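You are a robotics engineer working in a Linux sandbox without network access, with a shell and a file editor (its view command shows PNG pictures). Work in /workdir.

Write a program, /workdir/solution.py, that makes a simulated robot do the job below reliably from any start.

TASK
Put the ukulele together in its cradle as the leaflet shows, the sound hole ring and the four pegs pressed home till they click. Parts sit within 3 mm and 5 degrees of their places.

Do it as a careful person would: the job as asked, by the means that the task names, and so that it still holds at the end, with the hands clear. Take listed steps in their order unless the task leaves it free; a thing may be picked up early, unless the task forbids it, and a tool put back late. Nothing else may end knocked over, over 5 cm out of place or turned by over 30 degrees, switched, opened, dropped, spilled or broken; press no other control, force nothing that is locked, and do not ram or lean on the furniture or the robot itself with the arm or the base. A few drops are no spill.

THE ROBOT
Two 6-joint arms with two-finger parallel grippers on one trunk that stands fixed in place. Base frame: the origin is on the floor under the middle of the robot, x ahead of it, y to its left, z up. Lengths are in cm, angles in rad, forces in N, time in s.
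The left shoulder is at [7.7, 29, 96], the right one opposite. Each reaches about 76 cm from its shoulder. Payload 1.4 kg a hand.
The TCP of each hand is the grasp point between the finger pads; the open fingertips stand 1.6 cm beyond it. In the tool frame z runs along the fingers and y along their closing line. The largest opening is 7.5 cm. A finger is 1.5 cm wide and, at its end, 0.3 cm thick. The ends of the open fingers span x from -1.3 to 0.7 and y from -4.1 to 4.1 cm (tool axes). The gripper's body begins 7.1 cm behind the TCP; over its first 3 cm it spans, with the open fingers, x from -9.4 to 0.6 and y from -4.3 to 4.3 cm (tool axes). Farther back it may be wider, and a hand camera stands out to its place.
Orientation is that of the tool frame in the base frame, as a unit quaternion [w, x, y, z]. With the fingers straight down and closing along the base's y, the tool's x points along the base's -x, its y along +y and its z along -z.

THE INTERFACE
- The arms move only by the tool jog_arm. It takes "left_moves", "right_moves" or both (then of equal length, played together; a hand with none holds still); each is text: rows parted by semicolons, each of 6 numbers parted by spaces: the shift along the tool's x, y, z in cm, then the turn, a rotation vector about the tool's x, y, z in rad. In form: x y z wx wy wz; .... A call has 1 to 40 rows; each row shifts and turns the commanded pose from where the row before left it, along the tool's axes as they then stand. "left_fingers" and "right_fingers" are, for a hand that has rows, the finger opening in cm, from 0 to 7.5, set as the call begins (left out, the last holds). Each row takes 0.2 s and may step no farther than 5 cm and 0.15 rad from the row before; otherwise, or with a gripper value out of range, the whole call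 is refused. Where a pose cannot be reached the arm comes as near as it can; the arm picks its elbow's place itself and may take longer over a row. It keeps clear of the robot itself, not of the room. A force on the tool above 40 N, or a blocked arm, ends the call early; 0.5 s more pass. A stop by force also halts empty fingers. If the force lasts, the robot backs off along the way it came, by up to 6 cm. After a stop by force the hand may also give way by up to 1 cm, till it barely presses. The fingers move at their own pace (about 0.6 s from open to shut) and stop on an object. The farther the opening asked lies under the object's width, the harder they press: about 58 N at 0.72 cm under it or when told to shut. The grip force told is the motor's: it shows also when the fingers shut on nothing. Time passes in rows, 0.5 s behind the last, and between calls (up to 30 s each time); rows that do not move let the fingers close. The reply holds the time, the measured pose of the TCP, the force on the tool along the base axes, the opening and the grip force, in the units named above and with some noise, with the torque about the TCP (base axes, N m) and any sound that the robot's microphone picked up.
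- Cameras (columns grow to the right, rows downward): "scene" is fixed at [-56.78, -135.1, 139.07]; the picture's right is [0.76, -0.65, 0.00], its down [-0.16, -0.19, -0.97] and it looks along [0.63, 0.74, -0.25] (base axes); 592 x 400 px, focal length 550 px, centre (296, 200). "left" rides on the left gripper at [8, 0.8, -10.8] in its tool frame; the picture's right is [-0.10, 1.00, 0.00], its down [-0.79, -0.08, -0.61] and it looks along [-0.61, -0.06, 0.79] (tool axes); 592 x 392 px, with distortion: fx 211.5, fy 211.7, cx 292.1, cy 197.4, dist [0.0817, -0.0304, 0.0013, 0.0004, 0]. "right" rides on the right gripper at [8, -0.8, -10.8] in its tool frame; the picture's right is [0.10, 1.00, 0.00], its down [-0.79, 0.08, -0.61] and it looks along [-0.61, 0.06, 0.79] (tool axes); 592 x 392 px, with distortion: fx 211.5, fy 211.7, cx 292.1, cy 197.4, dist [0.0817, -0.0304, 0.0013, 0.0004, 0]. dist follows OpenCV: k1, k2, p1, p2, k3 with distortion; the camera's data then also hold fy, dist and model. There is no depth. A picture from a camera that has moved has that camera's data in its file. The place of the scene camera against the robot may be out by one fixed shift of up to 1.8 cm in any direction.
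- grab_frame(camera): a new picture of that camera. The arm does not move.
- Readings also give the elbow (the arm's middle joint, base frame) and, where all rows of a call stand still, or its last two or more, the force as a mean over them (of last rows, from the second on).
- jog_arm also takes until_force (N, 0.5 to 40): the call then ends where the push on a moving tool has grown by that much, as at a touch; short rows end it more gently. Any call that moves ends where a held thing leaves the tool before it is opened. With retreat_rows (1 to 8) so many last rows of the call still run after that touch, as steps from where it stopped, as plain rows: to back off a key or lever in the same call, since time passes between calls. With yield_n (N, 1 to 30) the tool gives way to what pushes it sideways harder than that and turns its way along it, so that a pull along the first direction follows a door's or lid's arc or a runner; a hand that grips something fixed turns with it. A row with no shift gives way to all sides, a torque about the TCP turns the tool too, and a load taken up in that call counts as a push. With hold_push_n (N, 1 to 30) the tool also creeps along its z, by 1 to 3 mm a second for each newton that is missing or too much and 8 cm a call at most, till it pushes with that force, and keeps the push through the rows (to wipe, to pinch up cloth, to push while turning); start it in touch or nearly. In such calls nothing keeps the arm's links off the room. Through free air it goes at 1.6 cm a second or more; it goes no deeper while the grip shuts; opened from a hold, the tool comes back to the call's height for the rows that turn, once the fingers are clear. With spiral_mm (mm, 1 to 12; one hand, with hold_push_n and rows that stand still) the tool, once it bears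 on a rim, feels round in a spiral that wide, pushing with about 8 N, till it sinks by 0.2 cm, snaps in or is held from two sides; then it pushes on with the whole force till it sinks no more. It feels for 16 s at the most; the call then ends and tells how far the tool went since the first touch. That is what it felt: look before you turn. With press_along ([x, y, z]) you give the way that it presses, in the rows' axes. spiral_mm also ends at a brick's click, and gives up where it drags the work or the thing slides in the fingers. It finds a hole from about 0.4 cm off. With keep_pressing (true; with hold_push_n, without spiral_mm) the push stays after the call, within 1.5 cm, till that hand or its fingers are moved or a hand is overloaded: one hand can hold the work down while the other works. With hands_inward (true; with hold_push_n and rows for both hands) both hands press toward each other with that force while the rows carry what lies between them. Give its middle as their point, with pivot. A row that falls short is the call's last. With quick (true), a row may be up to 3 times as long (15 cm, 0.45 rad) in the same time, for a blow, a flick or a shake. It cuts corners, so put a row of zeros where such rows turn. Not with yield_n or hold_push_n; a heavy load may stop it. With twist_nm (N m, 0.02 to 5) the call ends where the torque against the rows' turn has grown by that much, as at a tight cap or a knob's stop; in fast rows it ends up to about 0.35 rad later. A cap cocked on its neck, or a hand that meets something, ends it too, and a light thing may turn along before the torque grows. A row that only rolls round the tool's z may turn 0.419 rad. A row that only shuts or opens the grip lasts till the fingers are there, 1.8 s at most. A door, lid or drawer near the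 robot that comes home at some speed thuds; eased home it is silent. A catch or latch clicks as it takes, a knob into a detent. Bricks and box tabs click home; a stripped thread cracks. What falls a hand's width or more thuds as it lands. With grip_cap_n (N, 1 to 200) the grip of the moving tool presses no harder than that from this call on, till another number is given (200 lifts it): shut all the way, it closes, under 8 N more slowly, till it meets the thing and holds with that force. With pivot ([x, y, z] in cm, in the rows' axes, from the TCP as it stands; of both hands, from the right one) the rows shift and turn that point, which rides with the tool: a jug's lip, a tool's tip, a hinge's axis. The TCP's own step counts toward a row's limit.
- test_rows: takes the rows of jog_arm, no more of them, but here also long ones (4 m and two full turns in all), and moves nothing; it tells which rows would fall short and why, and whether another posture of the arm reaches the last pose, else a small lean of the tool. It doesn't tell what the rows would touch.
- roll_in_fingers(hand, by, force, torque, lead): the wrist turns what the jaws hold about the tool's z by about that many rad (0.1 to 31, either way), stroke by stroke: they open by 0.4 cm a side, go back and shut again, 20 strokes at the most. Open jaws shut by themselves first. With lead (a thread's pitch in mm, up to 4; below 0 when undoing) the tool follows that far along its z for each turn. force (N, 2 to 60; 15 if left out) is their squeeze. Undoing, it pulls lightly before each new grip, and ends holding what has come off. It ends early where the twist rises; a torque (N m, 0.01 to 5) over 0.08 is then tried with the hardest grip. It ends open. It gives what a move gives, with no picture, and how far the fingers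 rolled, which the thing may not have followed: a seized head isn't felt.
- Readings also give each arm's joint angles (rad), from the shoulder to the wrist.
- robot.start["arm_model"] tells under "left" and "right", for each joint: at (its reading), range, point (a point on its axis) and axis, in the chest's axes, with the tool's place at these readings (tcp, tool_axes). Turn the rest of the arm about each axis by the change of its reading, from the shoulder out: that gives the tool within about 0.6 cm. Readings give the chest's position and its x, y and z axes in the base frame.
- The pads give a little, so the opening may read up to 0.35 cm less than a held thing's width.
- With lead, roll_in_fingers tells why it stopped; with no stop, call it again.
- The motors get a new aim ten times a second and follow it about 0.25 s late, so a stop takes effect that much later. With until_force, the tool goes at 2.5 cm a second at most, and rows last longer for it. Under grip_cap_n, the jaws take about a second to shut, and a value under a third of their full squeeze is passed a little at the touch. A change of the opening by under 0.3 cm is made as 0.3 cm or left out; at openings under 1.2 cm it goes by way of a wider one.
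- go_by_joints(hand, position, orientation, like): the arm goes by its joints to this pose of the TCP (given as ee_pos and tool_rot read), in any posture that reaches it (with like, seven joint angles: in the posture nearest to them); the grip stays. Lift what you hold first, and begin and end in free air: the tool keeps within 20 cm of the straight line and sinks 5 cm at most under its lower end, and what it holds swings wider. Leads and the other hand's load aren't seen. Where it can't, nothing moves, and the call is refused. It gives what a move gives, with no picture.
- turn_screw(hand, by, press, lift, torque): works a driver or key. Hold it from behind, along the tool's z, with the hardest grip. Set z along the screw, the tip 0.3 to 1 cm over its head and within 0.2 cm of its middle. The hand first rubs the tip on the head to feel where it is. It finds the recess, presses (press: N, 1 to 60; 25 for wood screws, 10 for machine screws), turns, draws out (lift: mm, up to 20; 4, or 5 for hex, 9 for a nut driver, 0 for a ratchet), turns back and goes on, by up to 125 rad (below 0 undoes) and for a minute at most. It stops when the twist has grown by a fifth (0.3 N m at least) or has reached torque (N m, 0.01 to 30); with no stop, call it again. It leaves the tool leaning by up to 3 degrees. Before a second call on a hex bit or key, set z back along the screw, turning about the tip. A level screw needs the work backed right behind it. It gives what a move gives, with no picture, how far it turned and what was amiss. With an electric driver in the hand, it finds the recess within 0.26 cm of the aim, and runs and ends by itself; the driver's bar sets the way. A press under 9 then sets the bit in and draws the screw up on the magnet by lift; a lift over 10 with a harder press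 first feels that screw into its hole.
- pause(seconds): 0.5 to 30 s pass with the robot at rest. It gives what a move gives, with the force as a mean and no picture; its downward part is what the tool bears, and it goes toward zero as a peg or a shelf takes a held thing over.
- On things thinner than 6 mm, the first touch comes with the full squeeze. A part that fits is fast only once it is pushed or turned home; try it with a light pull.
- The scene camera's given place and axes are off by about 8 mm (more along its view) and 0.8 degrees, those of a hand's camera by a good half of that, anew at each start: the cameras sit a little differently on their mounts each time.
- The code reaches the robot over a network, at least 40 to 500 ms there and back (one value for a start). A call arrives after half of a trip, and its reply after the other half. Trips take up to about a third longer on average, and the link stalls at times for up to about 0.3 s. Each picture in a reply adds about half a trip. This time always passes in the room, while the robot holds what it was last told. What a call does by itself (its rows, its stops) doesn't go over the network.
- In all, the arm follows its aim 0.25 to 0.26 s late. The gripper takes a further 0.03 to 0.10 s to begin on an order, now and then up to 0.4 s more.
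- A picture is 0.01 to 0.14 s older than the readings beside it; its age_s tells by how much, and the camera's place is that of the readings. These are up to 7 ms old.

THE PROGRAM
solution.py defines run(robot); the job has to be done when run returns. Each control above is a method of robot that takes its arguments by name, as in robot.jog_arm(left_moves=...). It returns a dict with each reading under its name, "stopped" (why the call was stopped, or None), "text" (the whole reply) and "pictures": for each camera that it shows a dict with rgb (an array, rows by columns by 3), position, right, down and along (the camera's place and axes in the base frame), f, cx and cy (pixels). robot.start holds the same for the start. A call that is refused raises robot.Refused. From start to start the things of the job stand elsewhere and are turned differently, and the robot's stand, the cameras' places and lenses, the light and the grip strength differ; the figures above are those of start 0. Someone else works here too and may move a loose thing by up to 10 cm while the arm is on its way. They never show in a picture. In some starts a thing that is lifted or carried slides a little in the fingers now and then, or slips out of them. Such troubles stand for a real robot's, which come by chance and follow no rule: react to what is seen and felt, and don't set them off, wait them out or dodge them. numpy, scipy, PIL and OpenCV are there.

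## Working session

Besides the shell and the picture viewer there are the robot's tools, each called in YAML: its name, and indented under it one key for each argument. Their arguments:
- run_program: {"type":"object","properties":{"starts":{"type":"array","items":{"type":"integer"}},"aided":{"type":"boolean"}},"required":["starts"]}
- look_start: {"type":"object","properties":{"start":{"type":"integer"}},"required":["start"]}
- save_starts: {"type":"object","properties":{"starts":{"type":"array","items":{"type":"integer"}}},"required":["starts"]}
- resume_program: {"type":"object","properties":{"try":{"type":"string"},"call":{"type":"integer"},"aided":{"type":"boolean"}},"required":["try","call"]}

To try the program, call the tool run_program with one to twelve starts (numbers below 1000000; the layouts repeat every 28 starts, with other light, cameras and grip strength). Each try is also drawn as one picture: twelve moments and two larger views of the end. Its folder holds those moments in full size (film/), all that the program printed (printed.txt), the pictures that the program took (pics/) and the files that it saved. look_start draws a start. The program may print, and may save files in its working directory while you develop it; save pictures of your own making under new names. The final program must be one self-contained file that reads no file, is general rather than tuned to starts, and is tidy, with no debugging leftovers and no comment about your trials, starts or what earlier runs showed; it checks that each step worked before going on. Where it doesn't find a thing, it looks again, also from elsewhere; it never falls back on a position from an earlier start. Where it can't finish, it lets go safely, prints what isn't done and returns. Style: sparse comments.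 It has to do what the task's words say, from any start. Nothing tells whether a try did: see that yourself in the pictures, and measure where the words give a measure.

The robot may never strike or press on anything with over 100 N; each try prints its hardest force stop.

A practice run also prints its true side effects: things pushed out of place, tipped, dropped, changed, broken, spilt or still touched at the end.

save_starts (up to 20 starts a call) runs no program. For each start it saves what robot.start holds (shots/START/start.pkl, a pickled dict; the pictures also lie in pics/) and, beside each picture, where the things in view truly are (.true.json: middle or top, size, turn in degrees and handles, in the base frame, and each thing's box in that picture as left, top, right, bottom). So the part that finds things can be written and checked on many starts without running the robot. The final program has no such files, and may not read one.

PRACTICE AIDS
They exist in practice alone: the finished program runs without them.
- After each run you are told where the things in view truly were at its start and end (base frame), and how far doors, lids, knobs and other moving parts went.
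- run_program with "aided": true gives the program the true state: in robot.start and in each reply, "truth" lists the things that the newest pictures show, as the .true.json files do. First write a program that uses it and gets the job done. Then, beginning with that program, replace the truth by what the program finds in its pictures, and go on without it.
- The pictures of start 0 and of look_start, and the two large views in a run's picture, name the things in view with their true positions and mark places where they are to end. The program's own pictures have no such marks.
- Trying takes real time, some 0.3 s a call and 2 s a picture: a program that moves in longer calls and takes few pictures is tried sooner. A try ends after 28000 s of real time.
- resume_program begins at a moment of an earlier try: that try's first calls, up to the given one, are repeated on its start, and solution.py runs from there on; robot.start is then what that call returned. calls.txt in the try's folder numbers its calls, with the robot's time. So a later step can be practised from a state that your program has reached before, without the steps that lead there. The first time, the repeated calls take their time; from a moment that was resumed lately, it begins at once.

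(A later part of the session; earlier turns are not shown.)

View /workdir/runs/039_start3/film.png

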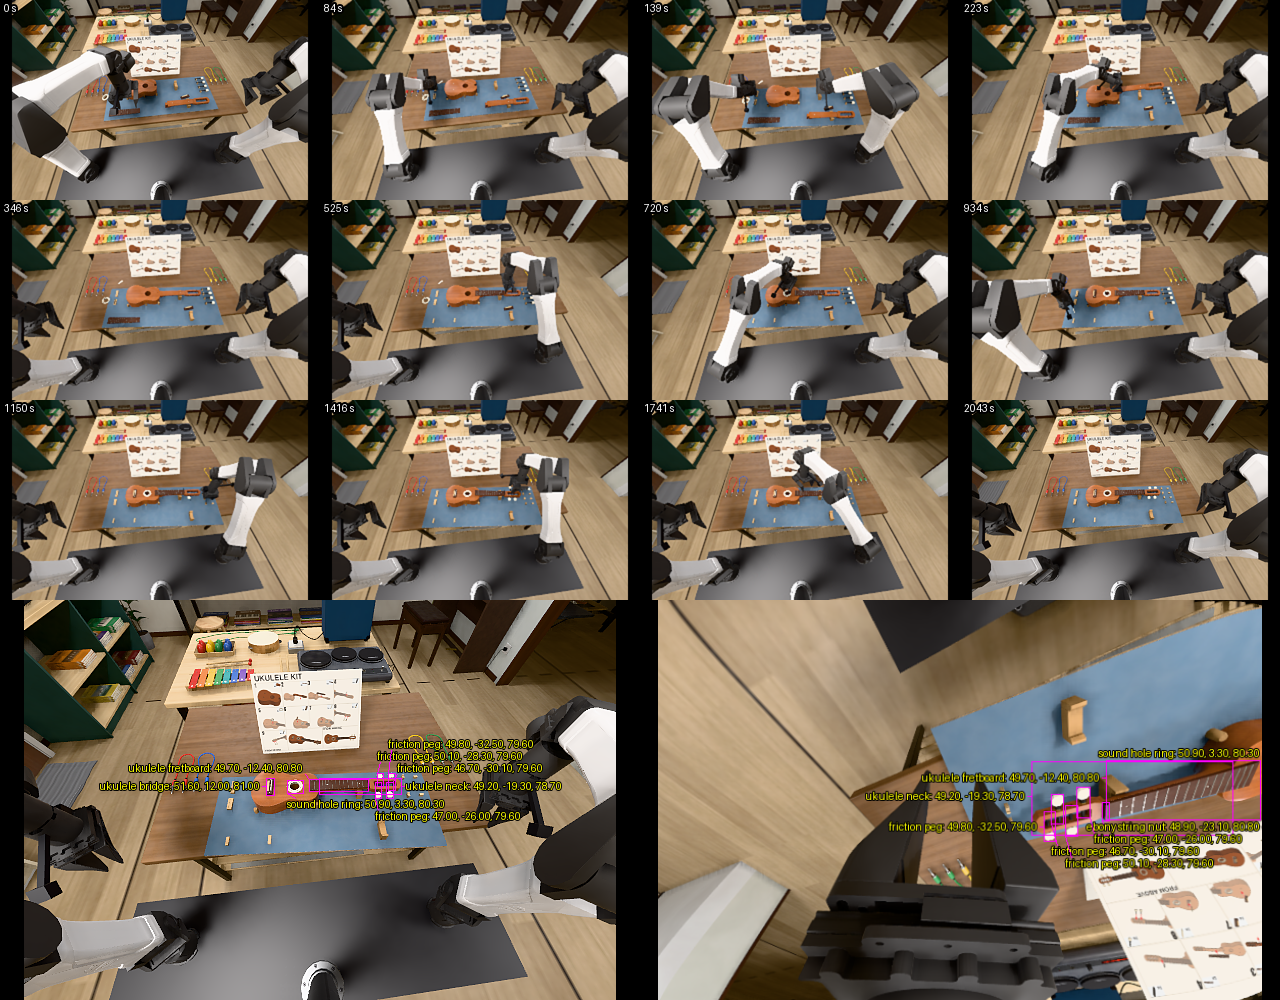

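```bash
cd /workdir/dev; f(){ sed 's/  */ /g; s/\[ /[/g; s/, /,/g' /workdir/runs/$1/log.txt; }; f 039_start5 | awk '/^ROUTE nut/{p=1} /^CHECKPOINT 6/{p=0} p' | grep -v "^travel\|snap" | cut -c1-190 | tail -90
```

```text
look left 0.75 0 [0.02 -0.03 0.03 0.10 -0.04 0.02] body 0.78 232 ring 0.69 166 nut 0.69 20 saddle 0.81 5
 refit ring 0.69 0.77 1.00
 refit nut 0.69 0.59 0.90
 adv 1.58 0 [-0.06 -0.05 -0.03] [-4.07 20.38 3.48] [0.12 0.27 0.02] T[49.9,-4.6,78.7] y-95.0 t0
 adv 1.14 0.45 [0.10 -0.09 0.06] [-3.69 20.33 3.19] [-0.17 -0.21 -0.13] T[49.9,-4.6,78.7] y-95.0 t0
 adv 0.61 0.45 [-0.13 -0.06 -0.08] [-3.65 20.36 2.60] [-0.03 0.20 -0.05] T[49.9,-4.6,78.7] y-95.0 t0
 adv 0.21 0.45 [-0.14 -0.05 -0.08] [-3.46 20.37 2.24] [0.08 0.38 -0.02] T[49.9,-4.6,78.7] y-95.0 t0
 adv 0.02 0.21 [0.01 0.01 0.01] [-3.22 20.43 2.16] [0.06 0.02 -0.11] T[49.9,-4.6,78.7] y-95.0 t0
gripped nut 0.51 0.38 [0.06 -0.02 0.01 -0.13 0.14 -0.28]
look left 0.79 0 [0.09 0.01 0.05 -0.14 0.12 -0.06] body 0.80 208 ring 0.77 183 nut 0.69 23 saddle 0.48 8
 held [0.02 -0.03 0.03 -0.23 0.11 0.08] [-3.39 20.39 3.97] [0.05 -0.01] T[50.6,42.2,78.9] y-95.0 t1 T[49.9,-4.6,78.7] y-95.0 t0
look left 0.77 0 [0.25 0.15 0.05 -0.20 0.17 1.01] body 0.79 81 neck 0.71 377 peg 0.95 36 peg 0.96 56 peg 0.76 20 peg 0.97 72 nut 0.65 23
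 held [0.01 -0.01 0.01 -0.21 0.31 0.05] [-0.68 -29.83 7.13] [-0.19 0.62] T[48.9,-8.2,82.1] y-96.0 t1 T[49.9,-4.6,78.7] y-95.0 t0
look left 0.77 0 [0.05 -0.03 0.03 0.03 0.02 -0.05] body 0.78 77 neck 0.71 378 peg 0.97 37 peg 0.93 57 peg 0.78 18 peg 0.96 74 nut 0.85 21
 held [0.02 -0.00 -0.00 -0.17 0.04 -0.16] [-0.07 -30.06 7.32] [-0.55 -0.10] T[49.5,-8.4,82.3] y-95.0 t1 T[49.9,-4.6,78.7] y-95.0 t0
 adv 0.91 0 [-0.02 -0.03 0.00] [-0.17 -30.61 6.80] [-0.01 -0.12 0.07] T[49.4,-8.9,82.3] y-95.0 t1 T[49.9,-4.6,78.7] y-95.0 t0
 adv 0.76 0.20 [0.11 -0.10 -0.00] [-0.05 -30.68 6.66] [0.26 -0.33 -0.11] T[49.5,-9.0,82.2] y-95.0 t0 T[49.9,-4.6,78.7] y-95.0 t0
 adv 0.78 0.20 [-0.07 0.05 0.00] [-0.22 -30.52 6.68] [-0.02 0.05 0.05] T[49.3,-8.8,82.3] y-95.0 t1 T[49.9,-4.6,78.7] y-95.0 t0
 adv 0.69 0.40 [0.07 -0.03 -0.00] [-0.09 -30.61 6.59] [0.16 -0.21 -0.07] T[49.4,-8.9,82.2] y-95.0 t1 T[49.9,-4.6,78.7] y-95.0 t0
 adv 0.34 0.60 [0.01 -0.01 -0.00] [-0.15 -30.59 6.23] [-0.05 0.09 -0.24] T[49.4,-8.9,81.8] y-95.0 t1 T[49.9,-4.6,78.7] y-95.0 t0
 adv -0.01 0.20 [0.06 -0.00 -0.00] [-0.11 -30.58 5.88] [-0.01 0.00 0.13] T[49.4,-8.9,81.4] y-95.0 t1 T[49.9,-4.6,78.7] y-95.0 t0
 adv 0.86 0 [0.06 -0.00 -0.00] [-0.11 -30.58 5.88] [-0.01 0.00 0.13] T[49.4,-8.9,81.4] y-95.0 t1 T[49.9,-4.6,78.7] y-95.0 t0
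 adv 0.57 0.20 [0.06 0.04 -0.00] [-0.11 -30.53 5.60] [-0.13 -0.02 0.16] T[49.4,-8.9,81.1] y-95.0 t1 T[49.9,-4.6,78.7] y-95.0 t0
 adv 0.53 0.20 [0.05 0.03 -0.00] [-0.12 -30.55 5.55] [-0.06 -0.11 -0.11] T[49.4,-8.9,81.1] y-95.0 t1 T[49.9,-4.6,78.7] y-95.0 t0
 adv 0.50 0.40 [0.06 -0.02 -0.00] [-0.11 -30.59 5.53] [0.09 -0.15 -0.15] T[49.4,-8.9,81.0] y-95.0 t1 T[49.9,-4.6,78.7] y-95.0 t0
 adv 0.42 0.60 [0.12 -0.10 -0.00] [-0.05 -30.67 5.45] [0.24 -0.33 -0.09] T[49.5,-9.0,81.0] y-95.0 t0 T[49.9,-4.6,78.6] y-95.0 t0
 adv 0.37 0.20 [0.03 -0.04 -0.00] [-0.14 -30.61 5.40] [0.12 -0.16 -0.01] T[49.4,-8.9,81.0] y-95.0 t1 T[49.9,-4.6,78.6] y-95.0 t0
 adv 0.30 0.40 [0.04 -0.06 -0.00] [-0.13 -30.63 5.33] [0.16 -0.19 -0.03] T[49.4,-8.9,80.9] y-95.0 t1 T[49.9,-4.6,78.6] y-95.0 t0
 adv 0.10 0.60 [0.08 -0.09 -0.00] [-0.09 -30.67 5.13] [0.24 -0.29 -0.07] T[49.4,-9.0,80.7] y-95.0 t0 T[49.9,-4.6,78.5] y-95.0 t2
 adv 0.31 0.15 [0.10 -0.04 -0.00] [-0.07 -30.62 5.34] [-0.08 -0.24 -0.40] T[49.5,-9.0,81.0] y-95.0 t0 T[49.9,-4.6,78.6] y-95.0 t0
 adv 0.15 0.35 [0.14 -0.07 -0.00] [-0.03 -30.65 5.18] [0.03 -0.22 0.10] T[49.5,-9.0,80.9] y-95.0 t1 T[49.9,-4.6,78.6] y-95.0 t2
 adv 0.08 0.50 [0.17 -0.13 -0.00] [-0.00 -30.71 5.11] [0.23 -0.48 -0.12] T[49.5,-9.1,80.7] y-95.0 t1 T[49.9,-4.6,78.5] y-95.0 t2
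 adv 0.10 0.65 [0.14 -0.15 -0.00] [-0.03 -30.73 5.12] [0.35 -0.45 -0.12] T[49.5,-9.1,80.8] y-95.0 t1 T[49.9,-4.6,78.5] y-95.0 t2
 adv 1.45 0 [0.14 -0.00 -0.00] [-0.03 -30.73 5.12] [0.35 -0.45 -0.12] T[49.5,-9.1,80.8] y-95.0 t1 T[49.9,-4.6,78.5] y-95.0 t2
 adv 1.39 0.15 [0.04 -0.00 -0.00] [-0.13 -30.67 5.23] [0.08 -0.08 -0.25] T[49.4,-9.0,80.9] y-95.0 t1 T[49.9,-4.6,78.5] y-95.0 t1
 adv 1.37 0.30 [0.05 -0.00 -0.00] [-0.12 -30.64 5.25] [0.32 -0.22 0.02] T[49.5,-9.0,80.9] y-95.0 t0 T[49.9,-4.6,78.5] y-95.0 t1
 adv 1.18 0.45 [-0.10 0.00 -0.00] [-0.27 -30.45 5.38] [0.01 0.15 0.14] T[49.3,-8.8,81.0] y-95.0 t1 T[49.9,-4.6,78.6] y-95.0 t0
 adv 1.15 0.15 [-0.09 0.00 -0.00] [-0.26 -30.42 5.38] [0.04 0.09 0.09] T[49.3,-8.8,81.0] y-95.0 t1 T[49.9,-4.6,78.6] y-95.0 t0
 adv 1.11 0.30 [-0.09 0.00 -0.00] [-0.26 -30.39 5.39] [0.05 0.14 0.12] T[49.3,-8.8,81.0] y-95.0 t1 T[49.9,-4.6,78.6] y-95.0 t0
 adv 1.03 0.45 [-0.06 0.00 -0.00] [-0.22 -30.31 5.41] [0.18 -0.14 0.19] T[49.3,-8.7,81.0] y-95.0 t0 T[49.9,-4.6,78.6] y-95.0 t0
 adv 0.95 0.15 [-0.02 0.00 -0.00] [-0.18 -30.23 5.43] [0.15 -0.07 0.11] T[49.4,-8.6,81.0] y-95.0 t0 T[49.9,-4.6,78.7] y-95.0 t0
 adv 0.95 0.30 [-0.01 0.00 -0.00] [-0.17 -30.22 5.43] [0.12 -0.06 -0.13] T[49.4,-8.6,81.0] y-95.0 t0 T[49.9,-4.6,78.7] y-95.0 t0
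 adv 0.93 0.45 [0.01 -0.00 -0.00] [-0.15 -30.21 5.43] [0.46 0.06 -0.32] T[49.4,-8.6,81.0] y-95.0 t0 T[49.9,-4.6,78.7] y-95.0 t0
 adv 0.90 0.60 [-0.00 0.00 -0.00] [-0.17 -30.18 5.43] [0.51 -0.04 -0.24] T[49.4,-8.6,81.0] y-95.0 t0 T[49.9,-4.6,78.7] y-95.0 t0
 adv 0.90 0.15 [-0.01 0.00 -0.00] [-0.17 -30.18 5.42] [0.53 -0.04 -0.24] T[49.4,-8.6,81.0] y-95.0 t0 T[49.9,-4.6,78.7] y-95.0 t0
 adv 0.86 0.30 [-0.05 0.00 -0.00] [-0.22 -30.14 5.39] [0.36 0.20 -0.14] T[49.4,-8.6,81.1] y-95.0 t0 T[49.9,-4.6,78.7] y-95.0 t0
 adv 0.83 0.45 [-0.07 0.00 -0.00] [-0.23 -30.11 5.39] [0.32 0.24 -0.02] T[49.4,-8.6,81.1] y-95.0 t0 T[49.9,-4.6,78.7] y-95.0 t0
 adv 0.81 0.60 [-0.00 0.00 -0.00] [-0.17 -30.09 5.39] [0.40 0.01 0.18] T[49.4,-8.5,81.0] y-95.0 t0 T[49.9,-4.5,78.6] y-95.0 t0
 adv 0.78 0.75 [0.01 -0.00 -0.00] [-0.16 -30.05 5.44] [0.32 -0.09 -0.07] T[49.4,-8.5,81.0] y-95.0 t0 T[49.9,-4.5,78.7] y-95.0 t0
 adv 0.73 0.15 [0.01 -0.00 -0.00] [-0.16 -30.01 5.43] [0.21 -0.12 -0.11] T[49.4,-8.5,81.0] y-95.0 t0 T[49.9,-4.5,78.7] y-95.0 t0
 adv 0.71 0.30 [-0.01 0.00 -0.00] [-0.17 -29.98 5.43] [0.24 -0.17 0.04] T[49.4,-8.5,81.0] y-95.0 t0 T[49.9,-4.5,78.7] y-95.0 t0
 adv 0.61 0.45 [-0.08 0.00 -0.00] [-0.25 -29.89 5.43] [0.08 0.04 0.10] T[49.3,-8.4,81.1] y-95.0 t0 T[49.8,-4.4,78.7] y-95.0 t0
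 adv 0.60 0.15 [-0.07 0.00 -0.00] [-0.24 -29.88 5.43] [0.06 0.04 -0.03] T[49.3,-8.4,81.1] y-95.0 t0 T[49.8,-4.4,78.7] y-95.0 t0
 adv 0.58 0.30 [-0.05 0.00 -0.00] [-0.22 -29.86 5.42] [0.05 0.03 0.07] T[49.3,-8.4,81.1] y-95.0 t0 T[49.8,-4.4,78.7] y-95.0 t0
 adv 0.58 0.45 [-0.03 0.00 -0.00] [-0.20 -29.85 5.41] [0.10 -0.02 0.01] T[49.4,-8.4,81.0] y-95.0 t0 T[49.8,-4.4,78.7] y-95.0 t0
 adv 0.58 0.60 [-0.00 0.00 -0.00] [-0.16 -29.85 5.47] [0.23 -0.23 -0.08] T[49.4,-8.4,81.0] y-95.0 t0 T[49.8,-4.4,78.7] y-95.0 t0
 adv 0.56 0.75 [0.01 -0.00 -0.00] [-0.16 -29.83 5.47] [0.22 -0.23 -0.09] T[49.4,-8.4,81.0] y-95.0 t0 T[49.9,-4.4,78.7] y-95.0 t0
 adv 0.54 0.90 [-0.02 0.00 -0.00] [-0.19 -29.82 5.46] [0.38 -0.01 -0.16] T[49.4,-8.4,81.0] y-95.0 t0 T[49.9,-4.4,78.7] y-95.0 t0
 adv 0.53 1.05 [-0.01 0.00 -0.00] [-0.17 -29.81 5.45] [0.36 -0.00 -0.17] T[49.4,-8.4,81.1] y-95.0 t0 T[49.9,-4.4,78.7] y-95.0 t0
 adv 0.50 1.20 [-0.04 0.00 -0.00] [-0.21 -29.78 5.41] [0.28 0.12 -0.11] T[49.4,-8.4,81.1] y-95.0 t0 T[49.9,-4.4,78.7] y-95.0 t0
against True -0.20 0.08 [-0.04 0.25 0.00] T[49.4,-8.4,81.1] y-95.0 t0 T[49.9,-4.4,78.7] y-95.0 t0
 adv 0.48 0 [0.00 0.00 -0.00] [-0.21 -29.78 5.41] [0.28 0.12 -0.11] T[49.4,-8.4,81.1] y-95.0 t0 T[49.9,-4.4,78.7] y-95.0 t0
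 adv 0.35 0.20 [0.04 -0.01 -0.00] [-0.17 -29.79 5.28] [0.29 0.02 -0.15] T[49.4,-8.4,81.0] y-95.0 t0 T[49.9,-4.4,78.6] y-95.0 t0
 adv 0.40 0.20 [0.09 0.03 -0.00] [-0.12 -29.75 5.32] [0.22 -0.11 0.13] T[49.4,-8.4,81.0] y-95.0 t0 T[49.9,-4.4,78.6] y-95.0 t0
 adv 0.32 0.40 [0.20 0.14 -0.00] [-0.01 -29.64 5.24] [-0.37 -0.43 -0.22] T[49.4,-8.4,80.9] y-95.0 t1 T[49.9,-4.3,78.6] y-95.0 t0
 twist 0.00 -0.10 [0.16 0.41 -0.00] T[49.5,-8.4,80.9] y-94.0 t1 T[49.9,-4.3,78.6] y-95.0 t0
 twist 1.50 -0.24 [0.20 0.40 -0.00] T[49.5,-8.4,80.8] y-92.0 t1 T[49.9,-4.3,78.4] y-95.0 t1
 twist 3.00 -0.10 [0.25 0.39 -0.00] T[49.5,-8.4,80.9] y-93.0 t1 T[50.0,-4.3,78.5] y-95.0 t1
 twist 1.50 -0.03 [0.07 0.28 -0.00] T[49.5,-8.3,81.0] y-95.0 t1 T[49.9,-4.3,78.6] y-95.0 t0
 twist 0.00 -0.07 [0.11 0.27 -0.00] T[49.5,-8.3,80.9] y-96.0 t1 T[50.0,-4.3,78.5] y-95.0 t1
 twist -1.50 -0.06 [0.18 0.28 -0.00] T[49.6,-8.3,80.9] y-98.0 t1 T[50.0,-4.3,78.5] y-95.0 t1
 twist -3.00 -0.05 [0.17 0.27 -0.00] T[49.6,-8.3,80.9] y-97.0 t1 T[50.0,-4.3,78.6] y-95.0 t0
 twist -1.50 -0.05 [0.28 0.43 -0.00] T[49.6,-8.3,81.0] y-95.0 t1 T[50.0,-4.3,78.6] y-95.0 t0
insert nut 0 True -0.05 [0.28 0.43 -0.00] T[49.6,-8.3,81.0] y-95.0 t1 T[50.0,-4.3,78.6] y-95.0 t0
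look right 0.78 0 [0.03 -0.35 0.12 -0.01 1.22 0.29] neck 0.91 206
 adv 1.69 0 [0.03 0.02 0.00] [-0.04 -29.79 7.26] [-0.01 0.15 -0.07] T[50.1,-4.3,78.7] y-95.0 t0
 adv 1.00 0.45 [-0.05 -0.07 -0.01] [-0.13 -29.79 6.56] [-0.07 0.07 0.33] T[50.1,-4.3,78.7] y-95.0 t0
 adv 0.71 0.45 [0.10 -0.01 -0.00] [0.03 -29.69 6.28] [0.06 -0.05 -0.39] T[50.1,-4.3,78.7] y-95.0 t0
 adv 0.41 0.45 [-0.03 -0.02 -0.00] [-0.11 -29.67 5.98] [-0.10 0.06 0.18] T[50.1,-4.3,78.7] y-95.0 t0
 adv -0.47 0.41 [-0.02 -0.14 -0.02] [-0.11 -29.66 5.09] [-0.13 0.07 0.18] T[50.1,-4.3,78.7] y-95.0 t0
gripped nut 3.60 3.57 [-0.08 -0.08 -0.10 0.34 -0.12 0.01]
RELEASED nut False T[49.7,-8.2,81.0] y-95.0 t23 T[50.0,-4.3,78.7] y-95.0 t0
look right 0.71 0 [0.13 -0.11 -0.06 -0.18 0.31 0.21] neck 0.72 256
CONFIRM nut 0.92 31 1.01 0.99 [0.36 0.25 -0.90] 22.25 [0.12 0.10 -0.02 4.84] [-4.77 -0.72 -0.36] T[49.7,-8.2,81.0] y-95.0 t23 T[50.0,-4.3,78.7] y-95.0 t0
look right 0.67 0 [-0.03 0.13 -0.16 -0.42 -0.03 -0.13] body 0.95 105 neck 0.57 329 peg 1.00 14
CONFIRM nut 0.48 49 0.91 0.97 [0.83 0.16 -0.53] 13.62 [0.05 0.00 0.13 10.45] [-10.20 2.23 -0.24] T[49.7,-8.2,81.0] y-95.0 t23 T[50.0,-4.3,78.7] y-95.0 t0
look right 0.82 0 [-0.17 -0.21 0.05 0.47 -0.15 -0.11] neck 0.78 377 peg 0.95 98 peg 1.00 61
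CONFIRM nut 0.99 33 1.15 0.96 [0.59 0.36 -0.73] 19.88 [0.08 0.08 0.11 10.16] [-10.12 0.86 0.27] T[49.7,-8.2,81.0] y-95.0 t23 T[50.0,-4.3,78.7] y-95.0 t0
look right 0.79 0 [0.13 0.10 -0.17 -0.32 0.87 0.01] body 0.88 173 neck 0.43 426
CONFIRM nut 0.90 41 1.14 0.94 [0.77 0.35 -0.52] 13.16 [0.12 0.05 0.12 9.44] [-9.42 0.58 0.37] T[49.7,-8.2,81.0] y-95.0 t23 T[50.0,-4.3,78.7] y-95.0 t0
```

```bash
cd /workdir/dev; sed -n '/^def neck_shape/,/^def ring_shape/p' src/b_shapes.py; sed -n 118,140p src/b_shapes.py
```

```text
def neck_shape():
    """Origin: the middle of the shoulder's top edge."""
    def section(y, half, side, depth, foot, top=0.):
        return level(mirrored([(half, top), (half, -side), (.8 * half + .2 * foot, -.4 * side - .6 * depth), (foot, -depth)]), y)[:, [0, 2, 1]]

    wide, narrow, thick, floor = v(2.2), v(1.81), v(1.82), v(-0.32)
    half = lambda y: wide + (narrow - wide) * y / GROOVE[0]
    s = Shape().loft([section(0, wide, v(0.87), NECK_DEPTH, v(0.65)), section(-1.5, half(-1.5), v(0.56), NECK_DEPTH, v(0.9)),
                      section(-3.2, half(-3.2), v(0.66), v(1.53), v(0.9)), section(-5, half(-5), v(0.48), v(1.28), v(1)),
                      section(GROOVE[0], narrow, v(0.28), v(1.57), v(0.57))], WOOD)
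    s.prism(mirrored([(v(1.15), 1.5), (v(0.77), 0)]), -NECK_DEPTH, 0, WOOD)
    s.box(-narrow, narrow, GROOVE[1], GROOVE[0], -thick, floor, WOOD)
    head = mirrored([(narrow, GROOVE[1]), (HEAD_HALF, v(-19.85)), (HEAD_HALF, v(-28.94)), (v(0.74), -30)])
    half_slot, y0, y1 = v(1.19), v(-20.19), v(-28.37)
    s.prism(head, -thick, 0, WOOD, mirrored([(half_slot - .25, y0), (half_slot, y0 - .25), (half_slot, y1 + .25), (half_slot - .25, y1)]))
    for k, y in enumerate(PEG_HOLES):
        side = 1 if k % 2 else -1
        bushing, bore = (level(circle(r, y, PEG_HOLE_Z), side * HEAD_HALF)[:, [2, 0, 1]] for r in (v(0.58), v(0.36)))
        s.mark(bushing, side * X, BRASS, bore).mark(bore, side * X, DARK)
    return s.pin(0, NECK_PINS[0], 0).pin(0, NECK_PINS[1], 0).done()


def fretboard_shape():
    """Origin: on the underside, over the neck's origin."""
    end, top = v(-17.91), v(0.52)
    s = Shape().prism(mirrored([(v(2.26), end + 21), (v(1.78), end)]), 0, top, ROSE)
    for y in NECK_PINS:
        s.mark(level(circle(v(0.22), 0, y), top), Z, DARK)
    s.bold, half = sum(map(len, s.edges)), .07
    for y in v(-17.92) + v(34.57) * (1 - 2 ** (-np.arange(1, 16) / 12)):
        s.mark(level(rectangle(-1.75, 1.75, y - half, y + half), top + .04), Z, BONE)
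    return s.done()


def strip_shape(length, thickness, material):
    return Shape().box(-length / 2, length / 2, -thickness / 2, thickness / 2, 0, 1.1, material).done()


def ring_shape():
        return depth, face


TOP = 5.6
TABLE_Z = -.9
SOUND_HOLE_Y = v(-3.54)
BRIDGE_PIN = (v(2.8), v(5.14))
NECK_PINS = (v(-3.31), v(-14.93))
NECK_DEPTH = v(4.15)
GROOVE = (v(-17.87), v(-18.47))
HEAD_HALF = 2.3
PEG_HOLES = v(-21.18) + v(-2.09) * np.arange(4)
PEG_HOLE_Z = v(-0.92)
BUTTON_TO_SLOT = 4.03
PEG_RESTS = -6.7 + 4.2 * np.arange(4)


def board_shape():
    s = Shape().box(-22.5, 9.5, -54, 26, TABLE_Z, 0, TABLE).done()
    s.materials[1] = FELT
    return s
```

```bash
cd /workdir/dev; f(){ sed 's/  */ /g; s/\[ /[/g; s/, /,/g' /workdir/runs/$1/log.txt; }; for s in 3 18 11; do echo == $s; f 039_start$s | awk '/^ROUTE nut/{p=1} /^CHECKPOINT 6/{p=0} p' | grep  "^against\|^insert\|^ROUTE\|^TROUBLE\|^RELEASED\|^CONFIRM\|^gripped" | cut -c1-170 ; done
```

```text
== 3
ROUTE nut 2.61 left lean/tilt [0.00 0.00] [-0.04 0.00 2.33] [-3.47 20.51 1.28] [-15.00 -4.00 0.00]
gripped nut 0.51 0.39 [0.03 -0.09 -0.08 0.22 0.04 0.05]
ROUTE nut 0.00 right lean/tilt [0.00 0.00] [-0.04 0.00 2.33] [-14.92 -3.89 0.55] True
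gripped nut 0.51 0.38 [-0.01 0.07 -0.08 -0.00 0.07 0.32]
against False 0.15 -0.06 [0.06 0.72 0.00] T[48.5,-23.0,80.8] y-95.0 t2 T[48.8,-19.1,78.6] y-95.0 t0
insert nut 0 False -0.06 [0.06 0.72 0.00] T[48.5,-23.0,80.8] y-95.0 t2 T[48.8,-19.1,78.6] y-95.0 t0
against True -0.22 -0.28 [0.06 0.13 0.00] T[48.5,-23.0,80.7] y-95.0 t1 T[48.8,-19.2,78.5] y-95.0 t1
insert nut 1 True -0.25 [0.04 0.25 0.00] T[48.5,-23.0,80.7] y-95.0 t1 T[48.8,-19.1,78.5] y-95.0 t0
gripped nut 3.60 3.58 [-0.09 -0.10 0.02 0.15 -0.24 -0.10]
RELEASED nut False T[48.5,-23.0,80.8] y-95.0 t0 T[48.8,-19.1,78.7] y-95.0 t0
CONFIRM nut 0.91 41 0.89 0.94 [0.51 0.00 -0.86] 21.92 [0.03 -0.07 -0.08 7.79] [-7.67 0.85 -1.00] T[48.5,-23.0,80.8] y-95.0 t0 T[48.8,-19.1,78.7] y-95.0 t0
CONFIRM nut 0.98 44 0.78 0.94 [0.82 0.08 -0.57] 13.75 [0.01 -0.07 -0.02 5.47] [-5.43 -0.18 -0.59] T[48.5,-23.0,80.8] y-95.0 t0 T[48.8,-19.1,78.7] y-95.0 t0
== 18
ROUTE nut 2.65 left lean/tilt [-7.50 0.00] [-0.15 0.00 2.40] [-3.52 20.44 1.29] [-15.00 -10.00 0.00]
gripped nut 0.51 0.38 [0.00 0.09 -0.10 -0.22 0.08 0.42]
ROUTE nut 0.00 right lean/tilt [0.00 0.00] [-0.04 0.00 2.33] [-15.06 -9.86 0.55] True
gripped nut 0.51 0.38 [0.04 0.09 -0.07 -0.12 0.25 -0.10]
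against False -0.10 0.12 [0.02 0.73 0.00] T[46.4,-23.3,81.0] y-97.0 t1 T[47.0,-19.3,78.6] y-97.0 t0
insert nut 0 False 0.12 [0.02 0.73 0.00] T[46.4,-23.3,81.0] y-97.0 t1 T[47.0,-19.3,78.6] y-97.0 t0
against True -0.18 0.08 [-0.04 0.50 0.00] T[46.3,-23.0,81.0] y-97.0 t2 T[46.9,-19.0,78.6] y-97.0 t0
insert nut 1 False 0.03 [0.10 0.93 0.00] T[46.5,-22.7,81.0] y-97.0 t1 T[47.1,-18.7,78.6] y-97.0 t0
against True 0.00 -0.04 [-0.10 -0.08 -0.00] T[46.4,-22.7,80.9] y-97.0 t1 T[47.0,-18.7,78.6] y-97.0 t1
insert nut 2 True -0.22 [-0.12 0.07 0.00] T[46.4,-22.8,80.8] y-97.0 t0 T[47.0,-18.7,78.4] y-97.0 t1
gripped nut 3.60 3.57 [-0.01 -0.13 -0.16 0.05 -0.12 -0.08]
RELEASED nut False T[46.7,-22.7,81.0] y-96.0 t25 T[47.1,-18.9,78.7] y-96.0 t0
CONFIRM nut 0.58 83 0.96 0.99 [0.28 0.04 -0.96] 14.36 [0.07 0.10 -0.10 3.72] [-3.12 -1.94 -0.60] T[46.7,-22.7,81.0] y-96.0 t25 T[47.1,-18.9,78.7] y-96.0 t0
CONFIRM nut 0.77 48 0.97 1.00 [0.84 0.16 -0.51] 16.79 [-0.05 -0.04 0.25 16.54] [-16.46 1.58 -0.38] T[46.7,-22.7,81.0] y-96.0 t25 T[47.1,-18.9,78.7] y-96.0 t0
CONFIRM nut 0.62 81 0.95 0.93 [0.52 0.09 -0.85] 14.24 [0.14 0.04 -0.03 13.66] [-13.64 -0.68 -0.08] T[46.7,-22.7,81.0] y-96.0 t25 T[47.1,-18.9,78.7] y-96.0 t0
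CONFIRM nut 0.54 22 0.97 0.82 [0.91 0.20 -0.37] 18.10 [0.18 0.03 -0.10 14.90] [-14.83 -1.40 -0.39] T[46.7,-22.7,81.0] y-96.0 t25 T[47.1,-18.9,78.7] y-96.0 t0
ROUTE nut 1.17 right lean/tilt [-7.50 0.00] [0.00 -0.21 2.07] [0.25 -29.91 5.78] True
gripped nut 3.60 3.53 [-0.00 0.06 -0.14 -0.03 -0.00 -0.08]
against True -0.04 -0.21 [-0.03 0.51 0.00] T[46.7,-22.5,80.8] y-96.0 t10 T[47.0,-18.8,78.6] y-96.0 t1
insert nut 0 False -0.39 [-0.05 0.72 0.00] T[46.7,-22.6,80.7] y-96.0 t9 T[47.1,-18.8,78.4] y-96.0 t1
against True -0.15 -0.30 [0.02 0.42 0.00] T[46.6,-22.6,80.8] y-96.0 t9 T[47.0,-18.8,78.5] y-96.0 t1
insert nut 1 True -0.37 [-0.02 0.53 0.00] T[46.6,-22.6,80.7] y-96.0 t9 T[47.0,-18.8,78.5] y-96.0 t1
gripped nut 3.60 3.57 [0.08 0.01 -0.03 0.20 0.21 0.17]
RELEASED nut False T[46.6,-22.7,80.8] y-96.0 t0 T[47.0,-18.9,78.7] y-96.0 t0
CONFIRM nut 0.58 82 0.89 0.98 [0.22 0.06 -0.97] 15.03 [-0.11 -0.04 0.15 2.17] [-2.15 0.24 0.18] T[46.6,-22.7,80.8] y-96.0 t0 T[47.0,-18.9,78.7] y-96.0 t0
CONFIRM nut 0.69 37 0.97 0.90 [0.85 0.26 -0.46] 15.97 [-0.06 -0.04 0.02 3.89] [-3.01 2.39 0.55] T[46.6,-22.7,80.8] y-96.0 t0 T[47.0,-18.9,78.7] y-96.0 t0
== 11
ROUTE nut 0.73 left lean/tilt [-37.50 0.00] [-0.50 0.00 2.39] [-3.44 20.47 1.27] True
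gripped nut 0.51 0.36 [0.07 -0.01 -0.04 0.17 0.23 0.46]
TROUBLE fill a pose is out of reach of the left arm
ROUTE nut 0.02 right lean/tilt [-7.50 0.00] [0.15 0.00 2.40] [-11.24 -24.16 0.54] True
gripped nut 0.51 0.39 [-0.08 -0.05 0.04 0.16 -0.22 0.01]
against False -0.15 -0.09 [0.03 0.74 -0.00] T[47.7,-12.9,80.8] y84.0 t2 T[48.1,-8.9,78.5] y-96.0 t1
insert nut 0 False -0.09 [0.03 0.74 -0.00] T[47.7,-12.9,80.8] y84.0 t2 T[48.1,-8.9,78.5] y-96.0 t1
against True 0.09 0.03 [-0.00 0.02 -0.00] T[47.7,-12.9,80.9] y84.0 t2 T[48.0,-8.8,78.5] y-96.0 t1
insert nut 1 True 0.12 [0.03 0.38 -0.00] T[47.8,-12.8,81.0] y83.0 t0 T[48.1,-8.7,78.6] y-96.0 t0
gripped nut 3.60 3.56 [-0.01 -0.07 -0.10 0.04 -0.10 0.09]
RELEASED nut False T[47.8,-12.7,81.0] y84.0 t22 T[48.2,-8.8,78.7] y-96.0 t0
CONFIRM nut 0.68 56 1.11 0.97 [0.33 0.23 -0.92] 23.19 [0.10 0.08 -0.01 10.11] [-10.03 -1.19 -0.59] T[47.8,-12.7,81.0] y84.0 t22 T[48.2,-8.8,78.7] y-96.0 t0
CONFIRM nut 0.66 53 0.93 1.00 [0.85 0.14 -0.50] 15.07 [0.00 -0.02 0.25 17.97] [-17.97 0.29 -0.27] T[47.8,-12.7,81.0] y84.0 t22 T[48.2,-8.8,78.7] y-96.0 t0
CONFIRM nut 0.98 52 1.03 0.63 [0.52 -0.60 -0.61] 13.97 [0.04 0.00 0.11 10.05] [-10.05 -0.16 -0.20] T[47.8,-12.7,81.0] y84.0 t22 T[48.2,-8.8,78.7] y-96.0 t0
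CONFIRM nut 0.97 28 0.99 0.78 [0.90 -0.24 -0.37] 18.51 [0.04 -0.01 0.11 11.05] [-11.04 -0.65 0.09] T[47.8,-12.7,81.0] y84.0 t22 T[48.2,-8.8,78.7] y-96.0 t0
RELEASED nut False T[47.9,-12.7,81.0] y85.0 t27 T[48.2,-8.8,78.7] y-96.0 t0
CONFIRM nut 0.88 37 1.06 0.99 [0.49 0.14 -0.86] 17.15 [0.19 0.07 0.03 8.01] [-7.94 -0.81 -0.59] T[47.9,-12.7,81.0] y85.0 t27 T[48.2,-8.8,78.7] y-96.0 t0
CONFIRM nut 0.58 27 0.97 0.97 [0.88 0.14 -0.45] 20.08 [0.12 -0.00 0.16 12.08] [-12.08 0.16 -0.20] T[47.9,-12.7,81.0] y85.0 t27 T[48.2,-8.8,78.7] y-96.0 t0
CONFIRM nut 0.65 73 1.10 0.90 [0.31 0.19 -0.93] 16.49 [0.19 0.05 -0.09 14.32] [-14.25 -1.37 -0.61] T[47.9,-12.7,81.0] y85.0 t27 T[48.2,-8.8,78.7] y-96.0 t0
CONFIRM nut 0.79 47 0.99 1.00 [0.81 0.11 -0.58] 18.49 [0.09 -0.04 0.22 21.87] [-21.82 1.51 0.25] T[47.9,-12.7,81.0] y85.0 t27 T[48.2,-8.8,78.7] y-96.0 t0
ROUTE nut 1.62 right lean/tilt [-30.00 0.00] [0.00 -0.50 2.10] [0.38 -29.89 6.11] True
gripped nut 3.60 3.50 [0.11 0.08 -0.09 -0.19 0.15 0.08]
against True 0.05 -0.20 [-0.06 0.58 0.00] T[47.8,-12.6,80.6] y84.0 t8 T[48.2,-8.8,78.4] y-96.0 t1
insert nut 0 False -0.28 [-0.05 0.69 0.00] T[47.8,-12.6,80.5] y84.0 t7 T[48.3,-8.8,78.4] y-96.0 t1
against True 0.17 0.01 [-0.09 0.57 0.00] T[47.8,-12.5,80.8] y84.0 t8 T[48.4,-8.7,78.7] y-96.0 t1
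insert nut 1 False -0.02 [0.08 0.59 0.00] T[48.0,-12.5,80.8] y84.0 t7 T[48.4,-8.7,78.7] y-95.0 t1
against False -0.14 -0.20 [-0.10 0.71 0.00] T[48.0,-12.7,80.7] y86.0 t9 T[48.4,-8.8,78.5] y-95.0 t2
insert nut 2 False -0.20 [-0.10 0.71 0.00] T[48.0,-12.7,80.7] y86.0 t9 T[48.4,-8.8,78.5] y-95.0 t2
against True -0.02 -0.04 [-0.04 0.71 0.00] T[48.2,-12.5,81.0] y85.0 t9 T[48.5,-8.7,78.7] y-95.0 t1
insert nut 3 False -0.15 [0.02 0.86 0.00] T[48.3,-12.5,80.9] y85.0 t8 T[48.5,-8.7,78.7] y-95.0 t1
TROUBLE fill the nut does not go in
ROUTE nut 0.82 right lean/tilt [-45.00 0.00] [0.66 0.00 2.31] [-10.36 -24.52 0.42] True
TROUBLE fill the right arm was stopped: stopped in row 16 (right hand): the held thing left the tool; the commanded pose is now the measured one
ROUTE nut 0.82 right lean/tilt [-45.00 0.00] [0.66 0.00 2.31] [-10.36 -24.52 0.42] True
gripped nut 0.51 0.00 [-0.04 0.08 -0.09 -0.33 -0.01 -0.01]
TROUBLE fill the nut was missed
ROUTE nut 12.79 right lean/tilt [-90.00 0.00] [0.00 1.27 0.83] [-9.66 -24.99 0.23] [-10.52 -19.27 0.26]
gripped nut 3.60 3.49 [0.02 0.13 -0.13 -0.37 0.02 0.11]
ROUTE nut 11.66 left lean/tilt [0.00 90.00] [0.09 1.27 0.55] [-10.73 -18.92 0.25] [-12.52 -16.27 0.26]
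gripped nut 1.10 0.99 [-0.00 -0.06 -0.15 0.09 -0.10 0.03]
ROUTE nut 4.80 left lean/tilt [37.50 0.00] [0.00 1.15 1.66] [-13.23 -15.95 0.25] [-19.00 -25.00 0.00]
gripped nut 3.60 3.47 [-0.20 -0.04 0.01 -0.03 -0.41 0.16]
ROUTE nut 0.05 right lean/tilt [-7.50 0.00] [0.15 0.00 2.40] [-19.03 -25.05 0.55] True
gripped nut 0.51 0.38 [0.01 -0.05 -0.03 0.27 0.03 -0.05]
against False 0.71 0.76 [-0.11 0.75 0.00] T[48.1,-12.2,81.5] y-94.0 t1 T[48.4,-8.8,78.7] y-95.0 t2
insert nut 0 False 0.76 [-0.11 0.75 0.00] T[48.1,-12.2,81.5] y-94.0 t1 T[48.4,-8.8,78.7] y-95.0 t2
against False 0.51 0.76 [-0.03 0.73 0.01] T[48.1,-12.2,81.5] y-95.0 t1 T[48.2,-8.9,78.7] y-95.0 t2
insert nut 1 False 0.76 [-0.03 0.73 0.01] T[48.1,-12.2,81.5] y-95.0 t1 T[48.2,-8.9,78.7] y-95.0 t2
against False 0.48 0.59 [0.01 0.82 0.01] T[47.9,-12.2,81.3] y-95.0 t1 T[47.9,-8.8,78.5] y-95.0 t3
insert nut 2 False 0.59 [0.01 0.82 0.01] T[47.9,-12.2,81.3] y-95.0 t1 T[47.9,-8.8,78.5] y-95.0 t3
against False 0.74 0.66 [-0.11 0.77 0.01] T[47.5,-12.2,81.4] y-96.0 t1 T[47.7,-8.8,78.6] y-96.0 t3
insert nut 3 False 0.66 [-0.11 0.77 0.01] T[47.5,-12.2,81.4] y-96.0 t1 T[47.7,-8.8,78.6] y-96.0 t3
TROUBLE fill the nut does not go in
ROUTE nut 0.82 right lean/tilt [-45.00 0.00] [0.66 0.00 2.31] [-9.03 -25.18 0.55] True
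gripped nut 0.51 0.36 [-0.10 0.09 0.02 -0.17 -0.03 -0.10]
against False 0.36 0.09 [0.01 0.72 0.01] T[47.5,-12.4,80.7] y-96.0 t1 T[47.8,-8.5,78.7] y-96.0 t1
insert nut 0 False 0.09 [0.01 0.72 0.01] T[47.5,-12.4,80.7] y-96.0 t1 T[47.8,-8.5,78.7] y-96.0 t1
against True -0.03 -0.30 [0.18 0.23 0.00] T[47.6,-12.4,80.6] y-97.0 t1 T[47.9,-8.5,78.5] y-96.0 t1
insert nut 1 True -0.38 [0.12 0.33 0.00] T[47.6,-12.4,80.5] y-96.0 t1 T[47.9,-8.5,78.5] y-96.0 t1
gripped nut 3.60 3.56 [-0.03 -0.07 -0.02 0.37 -0.14 -0.14]
RELEASED nut False T[47.6,-12.5,80.8] y-96.0 t0 T[48.0,-8.6,78.7] y-96.0 t0
CONFIRM nut 0.98 52 1.05 0.50 [0.47 -0.61 -0.64] 14.46 [0.21 0.06 -0.01 2.16] [1.88 0.35 -1.01] T[47.6,-12.5,80.8] y-96.0 t0 T[48.0,-8.6,78.7] y-96.0 t0
CONFIRM nut 0.94 21 0.92 0.66 [0.93 -0.18 -0.31] 19.82 [0.24 0.01 -0.05 1.91] [1.53 0.30 -1.09] T[47.6,-12.5,80.8] y-96.0 t0 T[48.0,-8.6,78.7] y-96.0 t0
gripped nut 3.60 3.56 [-0.01 0.05 0.06 -0.20 -0.16 -0.16]
RELEASED nut False T[47.5,-12.6,80.7] y-95.0 t0 T[47.9,-8.7,78.7] y-95.0 t0
CONFIRM nut 0.96 55 0.98 1.00 [0.39 0.08 -0.92] 14.90 [0.03 -0.02 -0.07 0.37] [0.35 -0.01 -0.13] T[47.5,-12.6,80.7] y-95.0 t0 T[47.9,-8.7,78.7] y-95.0 t0
CONFIRM nut 0.90 31 1.08 0.90 [0.80 0.31 -0.52] 19.46 [-0.02 -0.04 0.04 1.46] [-0.41 1.39 0.19] T[47.5,-12.6,80.7] y-95.0 t0 T[47.9,-8.7,78.7] y-95.0 t0
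```

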